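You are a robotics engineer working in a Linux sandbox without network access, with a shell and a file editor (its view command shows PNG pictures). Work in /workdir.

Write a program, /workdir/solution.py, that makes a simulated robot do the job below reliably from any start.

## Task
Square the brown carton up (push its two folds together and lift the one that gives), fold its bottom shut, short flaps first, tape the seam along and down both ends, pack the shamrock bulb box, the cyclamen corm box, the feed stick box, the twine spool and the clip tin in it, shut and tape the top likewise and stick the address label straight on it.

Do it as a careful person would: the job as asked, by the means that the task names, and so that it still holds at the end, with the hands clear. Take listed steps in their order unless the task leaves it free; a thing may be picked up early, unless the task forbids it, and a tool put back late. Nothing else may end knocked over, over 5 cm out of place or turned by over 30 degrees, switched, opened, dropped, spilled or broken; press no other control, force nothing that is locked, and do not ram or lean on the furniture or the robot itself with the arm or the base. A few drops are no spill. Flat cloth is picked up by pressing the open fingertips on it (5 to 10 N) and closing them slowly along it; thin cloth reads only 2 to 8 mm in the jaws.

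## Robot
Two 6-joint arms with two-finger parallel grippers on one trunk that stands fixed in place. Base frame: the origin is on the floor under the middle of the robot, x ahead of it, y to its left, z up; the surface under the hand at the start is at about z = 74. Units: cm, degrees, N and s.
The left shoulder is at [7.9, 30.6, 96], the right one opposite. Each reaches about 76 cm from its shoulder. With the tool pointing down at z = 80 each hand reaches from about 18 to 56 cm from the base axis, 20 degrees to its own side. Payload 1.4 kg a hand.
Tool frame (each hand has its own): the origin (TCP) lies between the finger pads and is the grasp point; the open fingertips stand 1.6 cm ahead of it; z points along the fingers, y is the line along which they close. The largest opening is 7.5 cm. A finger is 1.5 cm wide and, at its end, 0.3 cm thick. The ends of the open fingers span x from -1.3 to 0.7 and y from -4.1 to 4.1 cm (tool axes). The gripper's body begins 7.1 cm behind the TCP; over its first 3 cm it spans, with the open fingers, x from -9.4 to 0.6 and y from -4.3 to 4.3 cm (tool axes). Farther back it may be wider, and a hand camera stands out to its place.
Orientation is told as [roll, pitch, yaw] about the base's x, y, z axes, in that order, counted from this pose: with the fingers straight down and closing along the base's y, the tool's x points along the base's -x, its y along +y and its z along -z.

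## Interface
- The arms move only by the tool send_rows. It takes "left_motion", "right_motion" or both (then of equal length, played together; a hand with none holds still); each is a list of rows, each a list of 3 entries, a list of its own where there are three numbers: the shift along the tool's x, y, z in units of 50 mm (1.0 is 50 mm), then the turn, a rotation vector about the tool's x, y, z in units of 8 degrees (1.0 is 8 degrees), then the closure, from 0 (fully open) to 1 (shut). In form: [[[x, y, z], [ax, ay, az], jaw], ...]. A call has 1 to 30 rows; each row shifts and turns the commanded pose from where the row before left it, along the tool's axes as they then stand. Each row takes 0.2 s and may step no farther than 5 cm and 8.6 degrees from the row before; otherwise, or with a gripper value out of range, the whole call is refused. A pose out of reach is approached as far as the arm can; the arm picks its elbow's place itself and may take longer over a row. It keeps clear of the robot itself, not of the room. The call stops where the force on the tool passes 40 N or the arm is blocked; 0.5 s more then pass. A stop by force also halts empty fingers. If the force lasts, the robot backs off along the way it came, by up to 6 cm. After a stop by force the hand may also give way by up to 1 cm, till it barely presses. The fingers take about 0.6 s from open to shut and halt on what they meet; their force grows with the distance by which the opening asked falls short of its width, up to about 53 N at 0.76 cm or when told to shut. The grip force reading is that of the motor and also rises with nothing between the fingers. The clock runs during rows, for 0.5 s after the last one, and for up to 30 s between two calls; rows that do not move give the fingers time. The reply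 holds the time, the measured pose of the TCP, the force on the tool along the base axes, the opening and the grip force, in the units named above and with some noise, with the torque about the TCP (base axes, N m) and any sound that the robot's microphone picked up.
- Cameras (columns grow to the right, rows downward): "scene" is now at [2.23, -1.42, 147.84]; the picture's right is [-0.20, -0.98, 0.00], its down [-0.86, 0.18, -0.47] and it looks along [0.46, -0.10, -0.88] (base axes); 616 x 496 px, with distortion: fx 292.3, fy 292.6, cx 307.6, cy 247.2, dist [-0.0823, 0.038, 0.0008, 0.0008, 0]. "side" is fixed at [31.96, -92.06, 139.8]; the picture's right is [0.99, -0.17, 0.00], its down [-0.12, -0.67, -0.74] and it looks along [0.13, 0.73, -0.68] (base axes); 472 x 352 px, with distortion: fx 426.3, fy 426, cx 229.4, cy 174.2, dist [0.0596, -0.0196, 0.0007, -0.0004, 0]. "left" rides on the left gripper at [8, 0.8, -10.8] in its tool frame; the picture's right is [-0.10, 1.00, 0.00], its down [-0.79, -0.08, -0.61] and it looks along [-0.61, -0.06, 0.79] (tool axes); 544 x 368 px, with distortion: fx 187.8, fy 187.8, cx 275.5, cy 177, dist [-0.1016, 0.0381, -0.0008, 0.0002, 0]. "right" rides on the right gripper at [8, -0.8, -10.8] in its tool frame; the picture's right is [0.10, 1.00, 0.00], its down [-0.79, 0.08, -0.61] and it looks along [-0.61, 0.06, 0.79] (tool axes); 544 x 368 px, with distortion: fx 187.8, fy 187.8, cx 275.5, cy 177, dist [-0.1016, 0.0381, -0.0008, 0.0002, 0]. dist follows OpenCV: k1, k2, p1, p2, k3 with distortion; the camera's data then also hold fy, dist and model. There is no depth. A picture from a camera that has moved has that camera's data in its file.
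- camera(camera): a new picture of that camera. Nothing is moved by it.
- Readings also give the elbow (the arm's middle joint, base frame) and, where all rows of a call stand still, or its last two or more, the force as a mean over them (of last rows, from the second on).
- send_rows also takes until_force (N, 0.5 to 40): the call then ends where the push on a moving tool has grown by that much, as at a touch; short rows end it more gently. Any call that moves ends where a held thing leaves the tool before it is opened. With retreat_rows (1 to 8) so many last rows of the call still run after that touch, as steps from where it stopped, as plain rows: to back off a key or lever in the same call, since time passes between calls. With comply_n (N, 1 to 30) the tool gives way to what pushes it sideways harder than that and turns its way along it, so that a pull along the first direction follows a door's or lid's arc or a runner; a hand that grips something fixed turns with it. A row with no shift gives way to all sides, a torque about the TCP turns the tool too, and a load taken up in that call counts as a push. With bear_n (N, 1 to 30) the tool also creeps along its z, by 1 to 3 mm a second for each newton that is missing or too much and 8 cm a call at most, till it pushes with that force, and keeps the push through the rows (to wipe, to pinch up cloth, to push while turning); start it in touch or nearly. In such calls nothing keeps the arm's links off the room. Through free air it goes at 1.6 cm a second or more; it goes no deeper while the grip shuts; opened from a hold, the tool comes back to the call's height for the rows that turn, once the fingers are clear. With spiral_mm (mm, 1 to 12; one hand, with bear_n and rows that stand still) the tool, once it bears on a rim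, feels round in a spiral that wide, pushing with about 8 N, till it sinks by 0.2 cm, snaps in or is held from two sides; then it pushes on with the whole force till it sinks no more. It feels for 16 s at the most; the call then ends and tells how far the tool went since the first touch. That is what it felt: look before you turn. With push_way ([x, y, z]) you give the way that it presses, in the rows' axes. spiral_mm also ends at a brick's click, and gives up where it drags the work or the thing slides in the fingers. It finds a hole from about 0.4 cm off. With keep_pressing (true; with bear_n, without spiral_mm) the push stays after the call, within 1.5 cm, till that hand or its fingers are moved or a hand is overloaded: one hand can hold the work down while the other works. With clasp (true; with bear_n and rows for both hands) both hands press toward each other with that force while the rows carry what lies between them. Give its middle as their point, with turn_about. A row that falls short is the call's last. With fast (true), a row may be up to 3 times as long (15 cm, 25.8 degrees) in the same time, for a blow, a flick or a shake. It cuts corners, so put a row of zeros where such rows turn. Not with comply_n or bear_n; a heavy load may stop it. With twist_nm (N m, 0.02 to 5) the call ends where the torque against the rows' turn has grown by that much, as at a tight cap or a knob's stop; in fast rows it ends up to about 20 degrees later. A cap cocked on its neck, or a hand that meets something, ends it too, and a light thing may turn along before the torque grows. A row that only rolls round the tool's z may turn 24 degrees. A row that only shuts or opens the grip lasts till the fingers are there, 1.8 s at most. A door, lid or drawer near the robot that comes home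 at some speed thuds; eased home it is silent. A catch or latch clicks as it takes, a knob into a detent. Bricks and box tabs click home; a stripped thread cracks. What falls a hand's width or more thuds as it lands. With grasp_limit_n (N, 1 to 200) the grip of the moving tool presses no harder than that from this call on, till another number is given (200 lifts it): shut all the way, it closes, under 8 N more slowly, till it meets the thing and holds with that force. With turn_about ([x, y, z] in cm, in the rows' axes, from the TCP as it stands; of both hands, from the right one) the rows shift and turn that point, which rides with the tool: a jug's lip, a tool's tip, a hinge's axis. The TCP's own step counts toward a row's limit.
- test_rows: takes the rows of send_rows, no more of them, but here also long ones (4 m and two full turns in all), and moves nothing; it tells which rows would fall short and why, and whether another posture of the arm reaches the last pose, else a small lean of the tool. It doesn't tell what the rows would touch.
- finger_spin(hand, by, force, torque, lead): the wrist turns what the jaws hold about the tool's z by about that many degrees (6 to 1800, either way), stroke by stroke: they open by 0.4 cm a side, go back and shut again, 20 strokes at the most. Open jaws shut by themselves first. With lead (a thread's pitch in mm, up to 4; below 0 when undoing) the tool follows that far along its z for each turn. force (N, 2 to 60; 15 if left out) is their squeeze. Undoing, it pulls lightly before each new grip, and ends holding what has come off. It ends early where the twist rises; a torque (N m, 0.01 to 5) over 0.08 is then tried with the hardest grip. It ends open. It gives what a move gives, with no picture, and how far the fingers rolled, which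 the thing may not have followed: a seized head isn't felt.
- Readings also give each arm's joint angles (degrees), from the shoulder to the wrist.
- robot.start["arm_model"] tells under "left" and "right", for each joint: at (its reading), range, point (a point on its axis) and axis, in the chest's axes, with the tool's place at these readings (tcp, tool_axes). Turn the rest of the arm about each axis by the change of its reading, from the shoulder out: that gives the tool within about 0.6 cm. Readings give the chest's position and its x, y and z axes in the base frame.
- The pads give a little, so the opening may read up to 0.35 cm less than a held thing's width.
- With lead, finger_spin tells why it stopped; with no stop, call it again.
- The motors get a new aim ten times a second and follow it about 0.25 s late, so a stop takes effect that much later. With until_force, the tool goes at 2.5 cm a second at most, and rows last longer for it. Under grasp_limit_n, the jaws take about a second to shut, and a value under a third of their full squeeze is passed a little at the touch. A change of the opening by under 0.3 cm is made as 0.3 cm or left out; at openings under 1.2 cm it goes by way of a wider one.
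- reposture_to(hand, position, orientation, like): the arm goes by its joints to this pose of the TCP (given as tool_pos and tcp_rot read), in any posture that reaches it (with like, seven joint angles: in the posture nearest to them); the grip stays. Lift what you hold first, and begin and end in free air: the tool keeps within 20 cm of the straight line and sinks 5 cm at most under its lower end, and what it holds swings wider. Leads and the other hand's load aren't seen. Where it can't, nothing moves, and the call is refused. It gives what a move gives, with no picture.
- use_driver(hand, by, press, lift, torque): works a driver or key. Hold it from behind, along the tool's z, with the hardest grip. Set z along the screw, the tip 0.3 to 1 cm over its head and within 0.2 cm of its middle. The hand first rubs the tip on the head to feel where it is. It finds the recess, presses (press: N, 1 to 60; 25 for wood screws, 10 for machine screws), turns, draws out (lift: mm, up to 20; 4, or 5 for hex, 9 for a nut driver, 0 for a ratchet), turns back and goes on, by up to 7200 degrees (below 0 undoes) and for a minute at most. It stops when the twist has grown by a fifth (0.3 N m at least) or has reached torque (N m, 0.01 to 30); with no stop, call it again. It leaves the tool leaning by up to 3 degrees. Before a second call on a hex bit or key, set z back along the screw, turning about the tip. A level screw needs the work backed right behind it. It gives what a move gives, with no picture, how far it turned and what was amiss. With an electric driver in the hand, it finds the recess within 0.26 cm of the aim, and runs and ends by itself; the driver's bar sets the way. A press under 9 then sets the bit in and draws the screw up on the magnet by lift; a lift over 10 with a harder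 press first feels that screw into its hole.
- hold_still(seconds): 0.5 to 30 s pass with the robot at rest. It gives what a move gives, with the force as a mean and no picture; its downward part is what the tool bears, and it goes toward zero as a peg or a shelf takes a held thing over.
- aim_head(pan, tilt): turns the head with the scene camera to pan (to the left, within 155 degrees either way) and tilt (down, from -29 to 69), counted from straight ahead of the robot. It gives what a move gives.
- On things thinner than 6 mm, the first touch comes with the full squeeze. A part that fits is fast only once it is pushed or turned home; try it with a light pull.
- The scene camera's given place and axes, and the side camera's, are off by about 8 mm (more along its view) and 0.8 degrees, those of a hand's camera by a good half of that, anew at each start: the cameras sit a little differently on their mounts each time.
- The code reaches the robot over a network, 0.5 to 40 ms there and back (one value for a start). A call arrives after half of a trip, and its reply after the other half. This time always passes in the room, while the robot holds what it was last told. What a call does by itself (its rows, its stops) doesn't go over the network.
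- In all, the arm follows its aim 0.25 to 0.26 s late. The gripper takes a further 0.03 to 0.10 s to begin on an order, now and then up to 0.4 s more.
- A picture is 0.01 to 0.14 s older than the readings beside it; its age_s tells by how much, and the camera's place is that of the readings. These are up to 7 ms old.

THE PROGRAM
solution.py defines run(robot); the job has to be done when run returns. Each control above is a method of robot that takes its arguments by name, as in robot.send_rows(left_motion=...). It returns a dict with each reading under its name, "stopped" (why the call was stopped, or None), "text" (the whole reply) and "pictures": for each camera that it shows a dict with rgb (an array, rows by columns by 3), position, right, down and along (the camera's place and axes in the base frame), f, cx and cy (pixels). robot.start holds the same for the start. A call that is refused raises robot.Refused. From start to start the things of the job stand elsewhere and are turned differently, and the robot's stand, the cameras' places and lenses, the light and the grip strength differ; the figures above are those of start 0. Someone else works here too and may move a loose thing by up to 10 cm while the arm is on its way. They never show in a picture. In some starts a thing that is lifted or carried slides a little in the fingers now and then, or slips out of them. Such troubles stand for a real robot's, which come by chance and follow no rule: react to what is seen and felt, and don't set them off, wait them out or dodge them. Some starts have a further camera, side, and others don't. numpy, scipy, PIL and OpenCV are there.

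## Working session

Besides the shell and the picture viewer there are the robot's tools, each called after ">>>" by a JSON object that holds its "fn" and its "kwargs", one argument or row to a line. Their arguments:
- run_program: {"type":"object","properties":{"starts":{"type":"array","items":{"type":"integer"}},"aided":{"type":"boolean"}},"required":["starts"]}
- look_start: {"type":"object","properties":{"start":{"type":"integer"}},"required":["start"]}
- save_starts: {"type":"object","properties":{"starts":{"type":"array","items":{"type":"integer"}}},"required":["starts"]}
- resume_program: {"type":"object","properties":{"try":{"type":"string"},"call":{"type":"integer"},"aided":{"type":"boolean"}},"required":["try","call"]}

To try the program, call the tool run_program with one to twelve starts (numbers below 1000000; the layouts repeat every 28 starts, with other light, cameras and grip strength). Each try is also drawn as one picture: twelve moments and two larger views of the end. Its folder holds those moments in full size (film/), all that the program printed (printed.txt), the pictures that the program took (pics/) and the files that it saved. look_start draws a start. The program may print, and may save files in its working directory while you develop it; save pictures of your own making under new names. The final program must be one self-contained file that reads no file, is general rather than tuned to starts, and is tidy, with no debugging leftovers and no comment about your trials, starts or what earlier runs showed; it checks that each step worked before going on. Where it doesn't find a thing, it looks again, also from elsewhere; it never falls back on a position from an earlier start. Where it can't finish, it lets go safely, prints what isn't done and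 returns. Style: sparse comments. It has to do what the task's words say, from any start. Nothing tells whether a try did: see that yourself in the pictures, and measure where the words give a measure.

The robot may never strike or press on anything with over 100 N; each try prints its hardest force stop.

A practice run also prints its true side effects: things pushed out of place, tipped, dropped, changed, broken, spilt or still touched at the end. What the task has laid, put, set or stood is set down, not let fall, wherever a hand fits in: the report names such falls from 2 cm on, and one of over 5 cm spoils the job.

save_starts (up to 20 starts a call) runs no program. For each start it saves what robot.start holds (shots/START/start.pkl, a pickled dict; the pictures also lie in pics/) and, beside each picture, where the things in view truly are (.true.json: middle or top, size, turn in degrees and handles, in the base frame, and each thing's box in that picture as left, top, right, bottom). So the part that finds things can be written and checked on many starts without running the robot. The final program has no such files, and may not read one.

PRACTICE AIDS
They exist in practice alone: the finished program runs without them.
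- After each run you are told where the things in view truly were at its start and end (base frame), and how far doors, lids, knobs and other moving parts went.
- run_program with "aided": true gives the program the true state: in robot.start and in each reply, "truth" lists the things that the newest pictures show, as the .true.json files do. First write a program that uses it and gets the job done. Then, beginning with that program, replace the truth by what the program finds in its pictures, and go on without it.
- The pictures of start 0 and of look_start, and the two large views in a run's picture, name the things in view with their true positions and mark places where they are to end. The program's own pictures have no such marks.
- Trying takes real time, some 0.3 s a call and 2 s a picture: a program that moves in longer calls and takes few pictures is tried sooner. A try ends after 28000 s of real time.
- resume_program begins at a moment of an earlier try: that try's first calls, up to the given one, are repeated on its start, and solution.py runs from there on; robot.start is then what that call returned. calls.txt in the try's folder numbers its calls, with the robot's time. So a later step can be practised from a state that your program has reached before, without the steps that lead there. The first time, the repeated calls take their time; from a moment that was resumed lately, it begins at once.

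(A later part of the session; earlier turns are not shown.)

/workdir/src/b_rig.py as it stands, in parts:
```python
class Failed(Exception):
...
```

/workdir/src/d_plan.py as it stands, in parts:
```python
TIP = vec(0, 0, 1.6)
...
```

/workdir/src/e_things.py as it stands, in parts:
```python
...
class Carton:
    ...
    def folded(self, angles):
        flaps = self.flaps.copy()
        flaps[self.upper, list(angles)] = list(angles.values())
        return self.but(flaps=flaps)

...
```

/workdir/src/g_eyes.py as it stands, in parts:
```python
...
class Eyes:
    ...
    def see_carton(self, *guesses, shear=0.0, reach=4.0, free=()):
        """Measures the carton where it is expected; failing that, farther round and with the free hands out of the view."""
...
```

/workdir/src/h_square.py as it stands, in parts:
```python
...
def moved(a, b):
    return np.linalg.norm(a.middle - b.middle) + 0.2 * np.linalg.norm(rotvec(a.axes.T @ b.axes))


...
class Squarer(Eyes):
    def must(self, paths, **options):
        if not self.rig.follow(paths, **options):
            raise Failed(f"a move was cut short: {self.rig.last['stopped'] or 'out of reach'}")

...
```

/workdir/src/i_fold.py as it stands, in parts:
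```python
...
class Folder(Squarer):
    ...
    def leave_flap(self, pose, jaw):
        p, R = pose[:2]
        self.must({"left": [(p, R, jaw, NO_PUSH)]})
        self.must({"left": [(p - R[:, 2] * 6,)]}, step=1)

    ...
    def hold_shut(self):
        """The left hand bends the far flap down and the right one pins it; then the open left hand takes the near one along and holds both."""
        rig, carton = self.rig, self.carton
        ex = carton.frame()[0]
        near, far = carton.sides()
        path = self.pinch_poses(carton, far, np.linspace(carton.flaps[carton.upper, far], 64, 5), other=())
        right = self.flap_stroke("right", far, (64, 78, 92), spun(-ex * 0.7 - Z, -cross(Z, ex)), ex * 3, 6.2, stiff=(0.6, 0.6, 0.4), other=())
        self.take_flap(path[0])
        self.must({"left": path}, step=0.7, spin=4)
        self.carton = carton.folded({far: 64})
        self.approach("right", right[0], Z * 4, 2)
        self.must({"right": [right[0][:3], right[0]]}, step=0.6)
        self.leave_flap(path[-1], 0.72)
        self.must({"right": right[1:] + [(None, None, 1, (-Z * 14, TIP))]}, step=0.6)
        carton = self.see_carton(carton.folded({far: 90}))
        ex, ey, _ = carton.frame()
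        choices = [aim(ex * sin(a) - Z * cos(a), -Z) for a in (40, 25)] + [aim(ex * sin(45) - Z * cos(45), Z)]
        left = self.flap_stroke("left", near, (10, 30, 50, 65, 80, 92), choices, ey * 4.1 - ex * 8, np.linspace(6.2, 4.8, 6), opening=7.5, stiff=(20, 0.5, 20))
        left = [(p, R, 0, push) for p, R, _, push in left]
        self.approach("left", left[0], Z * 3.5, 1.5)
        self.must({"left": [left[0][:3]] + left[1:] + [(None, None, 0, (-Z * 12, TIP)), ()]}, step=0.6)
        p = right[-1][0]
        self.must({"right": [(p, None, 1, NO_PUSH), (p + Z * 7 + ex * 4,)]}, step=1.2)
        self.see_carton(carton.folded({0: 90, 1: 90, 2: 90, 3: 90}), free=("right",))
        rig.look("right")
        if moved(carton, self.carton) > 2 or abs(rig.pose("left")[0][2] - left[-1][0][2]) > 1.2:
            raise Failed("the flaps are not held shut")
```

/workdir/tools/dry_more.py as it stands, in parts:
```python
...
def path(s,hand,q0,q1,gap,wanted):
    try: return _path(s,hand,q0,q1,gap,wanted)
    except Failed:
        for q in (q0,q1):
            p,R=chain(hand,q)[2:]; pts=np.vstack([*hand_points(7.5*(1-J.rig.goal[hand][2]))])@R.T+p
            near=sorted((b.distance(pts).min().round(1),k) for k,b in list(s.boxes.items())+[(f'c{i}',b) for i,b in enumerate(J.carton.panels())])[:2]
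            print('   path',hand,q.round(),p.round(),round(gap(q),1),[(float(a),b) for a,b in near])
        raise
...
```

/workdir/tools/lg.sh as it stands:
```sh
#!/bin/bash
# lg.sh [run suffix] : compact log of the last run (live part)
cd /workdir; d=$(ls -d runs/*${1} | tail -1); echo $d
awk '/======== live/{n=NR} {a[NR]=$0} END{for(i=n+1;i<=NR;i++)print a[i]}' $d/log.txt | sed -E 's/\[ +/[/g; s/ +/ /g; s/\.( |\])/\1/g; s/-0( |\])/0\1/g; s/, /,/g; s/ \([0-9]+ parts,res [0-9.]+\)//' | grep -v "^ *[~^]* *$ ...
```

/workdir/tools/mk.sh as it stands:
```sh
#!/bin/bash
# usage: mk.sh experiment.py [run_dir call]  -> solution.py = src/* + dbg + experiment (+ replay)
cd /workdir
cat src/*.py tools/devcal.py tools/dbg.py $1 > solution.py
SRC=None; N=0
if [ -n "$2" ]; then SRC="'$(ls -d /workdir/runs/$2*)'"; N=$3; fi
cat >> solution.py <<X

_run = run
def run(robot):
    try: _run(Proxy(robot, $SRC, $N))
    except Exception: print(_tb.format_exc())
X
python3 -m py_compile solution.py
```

>>> {"fn": "resume_program", "kwargs": {
  "try": "069_start4",
  "call": 100,
  "aided": true
}}

```text
start 4: the program ran to its end; ended at 503 s after 92 calls; force stops 0; side effects: parcel front bottom is still touched; picture: runs/075_start4/film.png
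truly, at the start (base frame, cm): brown carton middle [49.5, -6.5, 74.2], turned -90.0 degrees; shamrock bulb box middle [50.2, 33.1, 76.0], turned 86.0 degrees; brown carton inside top [45.0, -6.5, 82.8], turned -90.0 degrees; cyclamen corm box middle [58.4, 27.0, 76.0], turned 121.0 degrees; feed stick box middle [41.2, 25.3, 75.2], turned 130.0 degrees; twine spool middle [69.4, 27.5, 75.9], turned 145.0 degrees; clip tin middle [39.6, 13.8, 75.5], turned -174.0 degrees; address label middle [59.0, 14.0, 81.5], turned -90.0 degrees; brown carton front bottom flap middle [40.1, -6.5, 74.2], turned to 0.0 degrees (shut 90.0, open 0.0); brown carton left bottom flap middle [40.5, -3.0, 74.9], turned to 0.0 degrees (shut 90.0, open 0.0); brown carton back bottom flap middle [40.1, -23.5, 75.2], turned to 0.0 degrees (shut 90.0, open 0.0); brown carton left wall middle [49.5, -3.0, 74.9], turned to 2.0 degrees (shut 90.0, open 0.0); brown carton right bottom flap middle [40.5, -27.0, 74.5], turned to -0.0 degrees (shut 90.0, open 0.0); brown carton back wall middle [49.5, -23.5, 75.2], turned to 178.0 degrees (shut 90.0, open 0.0); spider plantlet middle [49.9, 73.3, 79.8], turned 90.0 degrees; brown carton right wall middle [49.5, -27.0, 74.5], turned to 2.0 degrees (shut 90.0, open 0.0)
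truly, at the end (base frame, cm): brown carton middle [38.7, 45.3, 95.7], turned 24.0 degrees; shamrock bulb box middle [47.2, 35.6, 77.0], turned 104.0 degrees; cyclamen corm box middle [58.4, 27.0, 76.0], turned 121.0 degrees; feed stick box middle [41.2, 25.3, 75.2], turned 130.0 degrees; twine spool middle [69.4, 27.5, 75.9], turned 145.0 degrees; clip tin middle [33.7, 18.6, 75.5], turned 6.0 degrees; address label middle [59.0, 14.0, 81.5], turned -90.0 degrees; brown carton front bottom flap middle [37.2, 50.3, 98.7], turned to -100.2 degrees (shut 90.0, open 0.0); brown carton left bottom flap middle [28.6, 44.0, 88.0], turned to 84.1 degrees (shut 90.0, open 0.0); brown carton left wall middle [27.0, 37.9, 90.1], turned to 89.2 degrees (shut 90.0, open 0.0); brown carton front top flap middle [42.7, 37.1, 97.9], turned to -0.1 degrees (shut 90.0, open 0.0); brown carton left top flap middle [31.0, 30.1, 92.2], turned to 1.3 degrees (shut 90.0, open 0.0); brown carton right bottom flap middle [42.8, 50.0, 84.6], turned to 86.6 degrees (shut 90.0, open 0.0); brown carton back bottom flap middle [33.6, 48.4, 79.3], turned to 31.5 degrees (shut 90.0, open 0.0); brown carton back wall middle [37.2, 40.1, 79.2], turned to 90.8 degrees (shut 90.0, open 0.0); brown carton right wall middle [48.8, 47.4, 84.8], turned to 89.2 degrees (shut 90.0, open 0.0)
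truly, parts that move: brown carton front bottom flap turns from 90 (shut) to 0 (open) degrees: 0 at the start, -100.2 to 49.4 on the way, -100.2 at the end; brown carton left bottom flap turns from 90 (shut) to 0 (open) degrees: 0 at the start, 0 to 130.1 on the way, 84.1 at the end; brown carton back bottom flap turns from 90 (shut) to 0 (open) degrees: 0 at the start, -1.5 to 63.3 on the way, 31.5 at the end; brown carton left wall turns from 90 (shut) to 0 (open) degrees: 2 at the start, 2 to 135 on the way, 89.2 at the end; brown carton right bottom flap turns from 90 (shut) to 0 (open) degrees: -0 at the start, -0 to 128.2 on the way, 86.6 at the end; brown carton back wall turns from 90 (shut) to 0 (open) degrees: 178 at the start, 45 to 178 on the way, 90.8 at the end; brown carton right wall turns from 90 (shut) to 0 (open) degrees: 2 at the start, 2 to 89.6 on the way, 89.2 at the end; brown carton right top flap turns from 90 (shut) to 0 (open) degrees: -0 at the start, -0 to -0 on the way, -0 at the end
```

```bash
cd /workdir && W=175 tools/lg.sh | grep -v "^ File\|^ self\.\|^ try\|^ step\| go<\|carry<\|_gun<" | head -52
```

```text
runs/075_start4
=== STEP 2 folding the bottom at call 100 clock 255 cpu 0
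#104 272s fold_short<fold_bottom | l p[41.1 -10.3 90.4] e[-0.1 0.1 0.5] a0 F[5 -7 3] o0.0 | r p[44.7 -24.8 90.2] e[0.2 -0.1 0.3] a1 F[1 1 3] o0.0
#105 275s fold_short<fold_bottom | l p[39.9 -7.5 99.3] e[-0.3 -0.1 -0.2] a0 F[4 -4 1] o0.0 | r p[45 -27.8 99.6] e[0.2 -0.1 0.1] a0 F[-2 2 -1] o0.0
#106 SEE fold_short<fold_bottom carton [43.2 -17.4 87.7] way -77.4 shear 90 fits 0.61/0.05
 carton [43.4 -17.1 87.6] moved[0.2 0.3 -0.1] turned[0 0 0] shear 88 flaps [[-2,66,-2,67],[0,0,0,0]]
#108 SEE take_flap<fold_near carton [43.2 -17.5 87.7] way -77.4 shear 90 fits 0.64/0.06
 carton [43.4 -17.1 87.6] moved[0.2 0.4 -0.1] turned[0 0 0] shear 88 flaps [[-2,66,-2,67],[0,0,0,0]]
#109 282s take_flap<fold_near | l p[32.1 -8.5 99.6] e[-0.3 0.2 -0.2] a0 F[-1 2 0] o5.25
#110 283s take_flap<fold_near | l p[32.1 -8.6 99.6] e[-0.3 0.2 -0.2] a0 F[0 1 0] o0.26
#112 293s fold_near<fold_bottom | r p[44.5 -12.1 93.7] e[0.2 -0.2 0 ] a0 F[1 0 2] o0.0
#113 297s fold_near<fold_bottom | l p[36.6 -7.6 98 ] e[-0.3 0.1 0 ] a2 F[-3 1 2] o0.26
#114 302s fold_near<fold_bottom | r p[44.1 -24.5 104.4] e[0.4 -0.2 -0.1] a1 F[0 0 0] o0.0
#115 306s fold_near<fold_bottom | l p[36.8 -7.6 97.9] e[-0.2 0.1 -0.1] a1 F[1 0 0] o0.26
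#116 307s leave_flap<fold_near | l p[36.9 -7.6 97.9] e[-0.1 0.1 -0.1] a1 F[0 0 -1] o2.96
#117 309s leave_flap<fold_near | l p[36.4 -1.7 98.7] e[0 0.1 -0.1] a0 F[1 -2 -1] o2.96
#118 SEE fold_near<fold_bottom carton [43.2 -17.5 87.7] way -77.3 shear 90 fits 0.70/0.05
 carton [43.3 -17.2 87.6] moved[0.2 0.3 -0.1] turned[0 0 0] shear 89 flaps [[34,84,-1,88],[0,0,0,0]]
=== STEP 3 fetching the tape gun at call 118 clock 309 cpu 3
 carton [43.3 -17.2 87.6] moved[0.2 0.4 -0.1] turned[0 0 0] shear 89 flaps [[34,84,-1,88],[0,0,0,0]]
 carton [45.3 -15.4 87.6] moved[0 0.6 -0.1] turned[0 0 -1] shear 89 flaps [[34,84,0,88],[0,0,0,0]]
#132 SEE gun by right: [50 -50.2 9.9]
#141 SEE gun by right: [51.9 -58.5 -99.3]
=== STEP 4 taping the bottom at call 141 clock 355 cpu 5
#143 SEE take_flap<hold_shut carton [45.2 -16 87.7] way -53.5 shear 90 fits 0.67/0.09
 carton [45.3 -15.4 87.6] moved[0.1 0.6 -0.1] turned[0 0 -1] shear 89 flaps [[34,90,-1,88],[0,0,0,0]]
#144 364s take_flap<hold_shut | l p[45.6 -1.9 99.7] e[-0.2 0.3 -0.1] a0 F[-2 1 1] o5.25
#145 365s take_flap<hold_shut | l p[45.7 -2 99.8] e[-0.1 0.2 0 ] a0 F[-2 1 0] o0.26
#146 369s hold_shut<tape_seam | l p[40.7 -5.9 96 ] e[-0.1 0 0.1] a1 F[0 0 4] o0.26
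#148 378s hold_shut<tape_seam | r p[49.6 -17.8 97.2] e[0.1 -0.4 0 ] a0 F[6 0 5] o0.0
#149 379s leave_flap<hold_shut | l p[40.8 -5.7 96.6] e[0 0.2 0.8] a2 F[1 -1 -1] o2.06
#150 380s leave_flap<hold_shut | l p[36.5 -1.6 96 ] e[-0.1 0.1 -0.3] a1 F[2 -1 -2] o2.06
#151 384s hold_shut<tape_seam | r p[48.9 -19.6 90.4] e[0 -1.7 -3.9] a7 F[2 1 3] o0.0
#152 SEE hold_shut<tape_seam carton [38 -20.5 87.7] way -62.9 shear 90 fits 0.65/0.01
 carton [38.1 -20 87.6] moved[0.1 0.5 -0.1] turned[0 0 0] shear 90 flaps [[27,86,35,85],[0,0,-1,0]]
#156 400s hold_shut<tape_seam | l p[31.7 -13.5 94.7] e[-2.4 -1.1 0.4] a6 F[-2 -1 14] o7.51
#157 403s hold_shut<tape_seam | r p[49.6 -21.5 100 ] e[-1.2 0 -1.2] a5 F[-5 1 -3] o0.0
#158 SEE hold_shut<tape_seam carton [38.5 -20.5 87.7] way -65.2 shear 90 fits 0.44/0.04
 carton [39 -19.8 87.7] moved[0.5 0.7 0 ] turned[0 0 -2] shear 90 flaps [[43,86,35,88],[-2,0,3,0]]
#161 SEE gun by right: [51.9 -58.8 -100.3]
#166 420s tape<tape_seam | r p[47.9 -39.9 107.3] e[0.2 -0.3 0 ] a0 F[1 -2 -3] o2.17 | l p[31.3 -12.9 94.3] e[-2.8 -0.5 0 ] a6 F[-3 0 14] o7.51
#167 424s tape<tape_seam | r p[47.6 -39.3 111.1] e[0 0.2 0.2] a2 F[3 -4 -7] o2.17 | l p[31.3 -13.2 94.2] e[-2.7 -0.8 -0.1] a6 F[-4 4 14] o7.51
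#168 428s tape<tape_seam | r p[45.6 -34.6 115.3] e[0.3 -0.1 0.9] a1 F[2 -1 -1] o2.17 | l p[31.4 -13.1 94.1] e[-2.7 -0.7 -0.2] a6 F[-3 0 11] o7.51
#169 433s tape<tape_seam | r p[40.9 -24.7 112.1] e[0.2 -0.4 -2.8] a5 F[3 0 -4] o2.17 | l p[31.7 -13.4 94 ] e[-2.4 -1 -0.2] a6 F[-4 2 13] o7.51
#170 436s let_go<tape | l p[32.9 -11.1 97.6] e[-0.6 -0.1 -0.7] a1 F[0 -1 -1] o7.48
#172 443s hold_aside<tape | l p[37.5 -10.9 98.1] e[-3.7 -2.2 4.3] a13 F[-10 0 21] o0.26
#175 459s tape<tape_seam | r p[30.3 -1.7 109.9] e[3.4 -7.2 4.1] a20 F[17 -14 4] o2.23
#176 462s tape<tape_seam | r p[27.7 -1.4 105.5] e[0.8 -6.8 4.1] a31 F[2 0 14] o2.23 | l p[37.7 -10.2 98.1] e[-3.5 -1.5 4.3] a13 F[-8 -1 20] o0.32
#177 465s tape<tape_seam | r p[30.8 -10.5 112.3] e[0.7 -8.9 5.8] a34 F[-5 0 16] o2.26 | l p[38.3 -10.3 98.1] e[-2.9 -1.6 4.4] a12 F[-5 -1 20] o0.38
#178 471s tape<tape_seam | r p[29.7 -3.6 117.6] e[1.7 -6.6 0.9] a19 F[1 -9 -5] o2.2 | l p[38.8 -10 98.4] e[-2.4 -1.3 4.6] a12 F[-6 2 17] o0.35
#179 474s let_go<tape | l p[39.7 -7.8 99.3] e[-0.9 -0.5 1.5] a10 F[7 2 -2] o0.35
#186 SEE gun by right: [51.9 -59.9 -99.1]
```

```bash
cd /workdir && python3 - <<'E'
s=open('src/i_fold.py').read()
s=s.replace("np.linspace(carton.flaps[carton.upper, far], 64, 5)","np.linspace(carton.flaps[carton.upper, far], 77, 6)")
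s=s.replace("(64, 78, 92), spun","(77, 92), spun")
s=s.replace("carton.folded({far: 64})","carton.folded({far: 77})")
s=s.replace('''        self.must({"right": [right[0][:3], right[0]]}, step=0.6)
        self.leave_flap(path[-1], 0.72)
        self.must({"right": right[1:] + [(None, None, 1, (-Z * 14, TIP))]}, step=0.6)
        carton = self.see_carton(carton.folded({far: 90}))
''','''        self.must({"right": [right[0][:3], (None, None, 1, (-Z * 5, TIP))]}, step=0.6)
        self.leave_flap(path[-1], 0.83)
        self.must({"right": [right[1][:3], (None, None, 1, (-Z * 16, TIP))]}, step=0.6)
        if moved(carton, self.see_carton(carton.folded({far: 90}))) > 3:
            raise Failed("the carton slid away under the far flap")
        carton = self.carton
''')
s=s.replace("ex * 3, 6.2, stiff","ex * 2, 6.2, stiff")
s=s.replace("np.linspace(6.2, 4.8, 6)","np.linspace(6.8, 4.8, 6)")
open('src/i_fold.py','w').write(s)
E
tools/mk.sh exp/job.py 075 141
```

```text
(no output)
```

>>> {"fn": "resume_program", "kwargs": {
  "try": "075_start4",
  "call": 141,
  "aided": true
}}

```text
start 4: the program ran to its end; ended at 522 s after 56 calls; force stops 0; side effects: none; picture: runs/076_start4/film.png
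truly, at the start (base frame, cm): brown carton middle [49.5, -6.5, 74.2], turned -90.0 degrees; shamrock bulb box middle [50.2, 33.1, 76.0], turned 86.0 degrees; brown carton inside top [45.0, -6.5, 82.8], turned -90.0 degrees; cyclamen corm box middle [58.4, 27.0, 76.0], turned 121.0 degrees; feed stick box middle [41.2, 25.3, 75.2], turned 130.0 degrees; twine spool middle [69.4, 27.5, 75.9], turned 145.0 degrees; clip tin middle [39.6, 13.8, 75.5], turned -174.0 degrees; address label middle [59.0, 14.0, 81.5], turned -90.0 degrees; brown carton front bottom flap middle [40.1, -6.5, 74.2], turned to 0.0 degrees (shut 90.0, open 0.0); brown carton left bottom flap middle [40.5, -3.0, 74.9], turned to 0.0 degrees (shut 90.0, open 0.0); brown carton back bottom flap middle [40.1, -23.5, 75.2], turned to 0.0 degrees (shut 90.0, open 0.0); brown carton left wall middle [49.5, -3.0, 74.9], turned to 2.0 degrees (shut 90.0, open 0.0); brown carton right bottom flap middle [40.5, -27.0, 74.5], turned to -0.0 degrees (shut 90.0, open 0.0); brown carton back wall middle [49.5, -23.5, 75.2], turned to 178.0 degrees (shut 90.0, open 0.0); spider plantlet middle [49.9, 73.3, 79.8], turned 90.0 degrees; brown carton right wall middle [49.5, -27.0, 74.5], turned to 2.0 degrees (shut 90.0, open 0.0)
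truly, at the end (base frame, cm): brown carton middle [38.8, -0.4, 87.6], turned -58.0 degrees; shamrock bulb box middle [50.2, 33.1, 76.0], turned 86.0 degrees; brown carton inside top [46.1, 4.2, 92.1], turned -58.0 degrees; cyclamen corm box middle [58.4, 27.0, 76.0], turned 121.0 degrees; feed stick box middle [41.2, 25.3, 75.2], turned 130.0 degrees; twine spool middle [69.4, 27.5, 75.9], turned 145.0 degrees; clip tin middle [33.7, 18.6, 75.5], turned 6.0 degrees; address label middle [59.0, 14.0, 81.5], turned -90.0 degrees; brown carton right wall middle [52.8, -6.4, 87.6], turned to 87.8 degrees (shut 90.0, open 0.0); brown carton left wall middle [39.8, 14.3, 87.6], turned to 87.8 degrees (shut 90.0, open 0.0); brown carton right bottom flap middle [50.6, -2.6, 92.4], turned to 88.8 degrees (shut 90.0, open 0.0); brown carton left bottom flap middle [42.0, 10.5, 92.4], turned to 88.8 degrees (shut 90.0, open 0.0); brown carton left top flap middle [39.8, 14.3, 78.7], turned to 0.0 degrees (shut 90.0, open 0.0); brown carton right top flap middle [52.8, -6.4, 78.7], turned to -0.0 degrees (shut 90.0, open 0.0); brown carton back wall middle [53.8, 8.3, 87.6], turned to 92.2 degrees (shut 90.0, open 0.0); brown carton back bottom flap middle [51.0, 6.5, 95.4], turned to 51.2 degrees (shut 90.0, open 0.0)
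truly, parts that move: brown carton front bottom flap turns from 90 (shut) to 0 (open) degrees: 0 at the start, -1.5 to 90.1 on the way, 50.2 at the end; brown carton left bottom flap turns from 90 (shut) to 0 (open) degrees: 0 at the start, 0 to 130.1 on the way, 88.8 at the end; brown carton back bottom flap turns from 90 (shut) to 0 (open) degrees: 0 at the start, -1.5 to 90.3 on the way, 51.2 at the end; brown carton left wall turns from 90 (shut) to 0 (open) degrees: 2 at the start, 2 to 89.3 on the way, 87.8 at the end; brown carton right bottom flap turns from 90 (shut) to 0 (open) degrees: -0 at the start, -0 to 128.2 on the way, 88.8 at the end; brown carton back wall turns from 90 (shut) to 0 (open) degrees: 178 at the start, 90.7 to 178 on the way, 92.2 at the end; brown carton right wall turns from 90 (shut) to 0 (open) degrees: 2 at the start, 2 to 89.3 on the way, 87.8 at the end; brown carton left top flap turns from 90 (shut) to 0 (open) degrees: 0 at the start, 0 to 0 on the way, 0 at the end
```

```bash
cd /workdir && ls && ls src tools exp && wc -l src/*.py && W=175 tools/lg.sh | grep -v " go<" | tail -70
```

```text
__pycache__
exp
old
pics
runs
shots
solution.py
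src
start0
tools
v
exp:
e1.py
e10.py
e11.py
e12.py
e13.py
e14.py
e15.py
e16.py
e17.py
e18.py
e19.py
e2.py
e20.py
e21.py
e22.py
e23.py
e24.py
e25.py
e26.py
e27.py
e28.py
e29.py
e3.py
e30.py
e31.py
e32.py
e33.py
e4.py
e5.py
e6.py
e7.py
e8.py
e9.py
e9b.py
job.py
pre1.py
x1.py

src:
a_kin.py
b_rig.py
c_shape.py
d_plan.py
e_things.py
f_see.py
g_eyes.py
h_square.py
i_fold.py
j_tape.py
k_pack.py
l_label.py
m_job.py

tools:
at.py
cal.py
dbg.py
devcal.py
drawlay.py
dry.py
dry2.py
dry_more.py
dryall.sh
grip.py
gunsearch.py
heard.py
last.sh
layouts.py
lg.sh
ls_starts.py
mk.sh
mont.py
off.py
offline.sh
reach.py
sc.sh
tables.pkl
tables.py
vis.py
zoom.py
  142 src/a_kin.py
  212 src/b_rig.py
   44 src/c_shape.py
  146 src/d_plan.py
   98 src/e_things.py
  309 src/f_see.py
  140 src/g_eyes.py
  213 src/h_square.py
  103 src/i_fold.py
  117 src/j_tape.py
  191 src/k_pack.py
   42 src/l_label.py
   89 src/m_job.py
 1846 total
runs/076_start4
=== STEP 4 taping the bottom at call 141 clock 355 cpu 0
#143 SEE take_flap<hold_shut carton [45.2 -16 87.7] way -53.4 shear 90 fits 0.67/0.09
 carton [45.3 -15.4 87.6] moved[0.1 0.6 -0.1] turned[0 0 -1] shear 89 flaps [[34,90,-1,88],[0,0,0,0]]
#144 364s take_flap<hold_shut | l p[45.6 -1.9 99.7] e[-0.3 0.2 -0.1] a1 F[-2 1 0] o5.25
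#145 365s take_flap<hold_shut | l p[45.8 -2 99.8] e[-0.1 0.2 0 ] a0 F[-2 1 0] o0.26
#146 370s hold_shut<tape_seam | l p[40.1 -6.4 94.5] e[-0.2 -0.2 0.1] a2 F[0 0 4] o0.26
#148 379s hold_shut<tape_seam | r p[48.5 -16.5 95.9] e[0.2 -0.3 -0.2] a1 F[-3 0 3] o0.0
#149 380s leave_flap<hold_shut | l p[40.3 -6.1 94.5] e[-0.1 0.1 0.2] a0 F[0 0 1] o1.28
#150 382s leave_flap<hold_shut | l p[35.9 -2 94.4] e[-0.1 0.2 -0.3] a1 F[1 0 -2] o1.28
#151 384s hold_shut<tape_seam | r p[48.5 -16.9 94.2] e[0.2 -0.3 -0.4] a1 F[0 0 15] o0.0
#152 SEE hold_shut<tape_seam carton [45 -16.7 87.7] way -53.1 shear 90 fits 0.59/0.02
 carton [45 -16.2 87.6] moved[0 0.5 -0.1] turned[0 0 0] shear 89 flaps [[27,90,90,90],[0,0,0,0]]
#156 402s hold_shut<tape_seam | l p[38.7 -10 94.4] e[-1.1 -0.7 0.2] a3 F[-1 0 12] o7.48
#157 405s hold_shut<tape_seam | r p[49.4 -19.9 100.2] e[-1.3 -0.1 -1.3] a4 F[-1 1 -2] o0.0
#158 SEE hold_shut<tape_seam carton [44.9 -16.5 87.7] way -53.1 shear 90 fits 0.61/0.01
 carton [45 -16.2 87.6] moved[0.2 0.3 -0.1] turned[0 0 0] shear 89 flaps [[85,90,90,90],[0,0,0,0]]
#161 SEE gun by right: [51.8 -58.8 -100.3]
#162 412s take_gun<tape_seam | r p[51.8 -52.1 77.1] e[0.4 0.2 0.5] a0 F[2 0 1] o5.65
#163 412s take_gun<tape_seam | r p[51.6 -52.1 76.9] e[0.3 0.1 0.3] a0 F[-1 1 0] o2.17
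#164 414s take_gun<tape_seam | r p[51.4 -52.2 81 ] e[0.1 0 -0.6] a1 F[0 0 -4] o2.17
#166 420s tape<tape_seam | r p[58 -33.8 107.3] e[0.2 -0.5 -0.1] a1 F[2 -1 -3] o2.17 | l p[39.4 -9.3 94.3] e[-0.4 0 0.1] a1 F[-1 0 12] o7.48
 >> #167 heard: rip
#167 423s tape<tape_seam | r p[56.5 -31.3 110.9] e[-1.2 1.9 0 ] a8 F[1 -2 -7] o2.17 | l p[40 -10.1 94.4] e[0.3 -0.8 0.3] a3 F[0 1 10] o7.48
#168 428s tape<tape_seam | r p[54.6 -28.9 114.3] e[0.1 -0.2 -0.1] a1 F[2 -1 -3] o2.17 | l p[39.8 -9.7 94.3] e[0.1 -0.4 0.1] a1 F[1 0 12] o7.48
#169 433s tape<tape_seam | r p[49.1 -22.7 112 ] e[1.4 -2.8 -2.8] a8 F[4 -5 -3] o2.17 | l p[39.8 -9.7 94.3] e[0.1 -0.4 0.1] a1 F[1 1 12] o7.48
#170 436s let_go<tape | l p[38.9 -8.2 98 ] e[0.1 -0.1 -0.1] a1 F[0 0 -3] o7.48
 >> #172 heard: snap
#172 445s hold_aside<tape | l p[44.5 -4.3 92.7] e[-0.8 0.3 -1.3] a3 F[-4 1 12] o0.0
 >> #175 the left forearm leant on something,up to 12 N
#175 461s tape<tape_seam | r p[28.5 5 106.1] e[0.5 -1.4 0.3] a4 F[-1 0 -3] o2.17
#176 464s tape<tape_seam | r p[29.2 3.1 100.8] e[1.1 -3.3 -0.6] a11 F[0 0 -3] o2.17 | l p[44.5 -3.2 92.4] e[-0.8 1.4 -1.6] a5 F[0 -1 11] o0.0
#177 467s tape<tape_seam | r p[33.6 -2.7 105.7] e[0.9 -2.9 -0.8] a10 F[-3 0 -5] o2.17 | l p[44.4 -3.2 92.3] e[-0.8 1.4 -1.7] a6 F[-1 0 10] o0.0
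#178 473s tape<tape_seam | r p[29.5 3.9 117 ] e[-0.2 -0.2 0.3] a1 F[0 -2 -6] o2.17 | l p[44.6 -3.3 92.1] e[-0.6 1.3 -1.9] a6 F[-1 0 11] o0.0
#179 476s let_go<tape | l p[44.2 -3.4 97.5] e[-0.2 0 -0.5] a1 F[-1 -1 -1] o0.0
#182 488s lay_gun<tape_seam | r p[51 -52.1 77 ] e[0 -0.1 0.4] a0 F[-5 2 -4] o2.17
#183 489s lay_gun<tape_seam | r p[51 -51.8 76.7] e[0 0.2 0.1] a1 F[-1 0 -1] o2.17
#184 490s lay_gun<tape_seam | r p[51 -51.8 76.7] e[0 0.2 0.1] a1 F[-3 1 0] o5.57
#185 491s lay_gun<tape_seam | r p[51 -51.5 85.8] e[-0.1 -0.1 -0.7] a1 F[-5 1 -1] o5.57
#186 SEE gun by right: [51.5 -58.1 -100.5]
#192 SEE tape_seam<<module> carton [46.1 3.6 87.7] way -58.6 shear 90 fits 0.02/0.87 0.34/0.23 0.43/0.04
 carton [46.3 4 87.6] moved[0.2 0.4 -0.1] turned[0 0 1] shear 88 flaps [[90,90,90,89],[0,0,0,0]]
=== STEP 5 turning the carton over at call 192 clock 506 cpu 6
#196 SEE carry<turn_over carton [46.3 3.8 87.7] way -59.4 shear 90 fits 0.51/0.05
 carton [46.3 4 87.6] moved[0 0.1 -0.1] turned[0 0 2] shear 88 flaps [[90,89,51,89],[0,0,0,0]]
 >> #197 left hand out of reach,approached as far as the arm can: row 3 (row 3: the arm can't take that pose from this posture; short by 0.4 cm and 2.0 degrees)
#197 522s carry<turn_over | l p[40.3 18.9 87.3] e[-1.1 1.9 -0.5] a8 F[0 1 0] o5.68 | r p[55.4 -8.5 88.2] e[0.7 -1.5 -0.1] a0 F[4 0 0] o0.0
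Traceback (most recent call last):
 File "solution.py",line 2084,in run
 try: _run(Proxy(robot,'/workdir/runs/075_start4',141))
 File "solution.py",line 2079,in run
 step()
 File "solution.py",line 1824,in turn_over
 self.carry(self.pack_spot,way,90,(2.7 * upward,height))
 File "solution.py",line 1298,in carry
 self.must({h: [paths[h][0][:3]] for h in HANDS},step=0.7)
 File "solution.py",line 1139,in must
 raise Failed(f"a move was cut short: {self.rig.last['stopped'] or 'out of reach'}")
<run_path>.Failed: a move was cut short: out of reach
```

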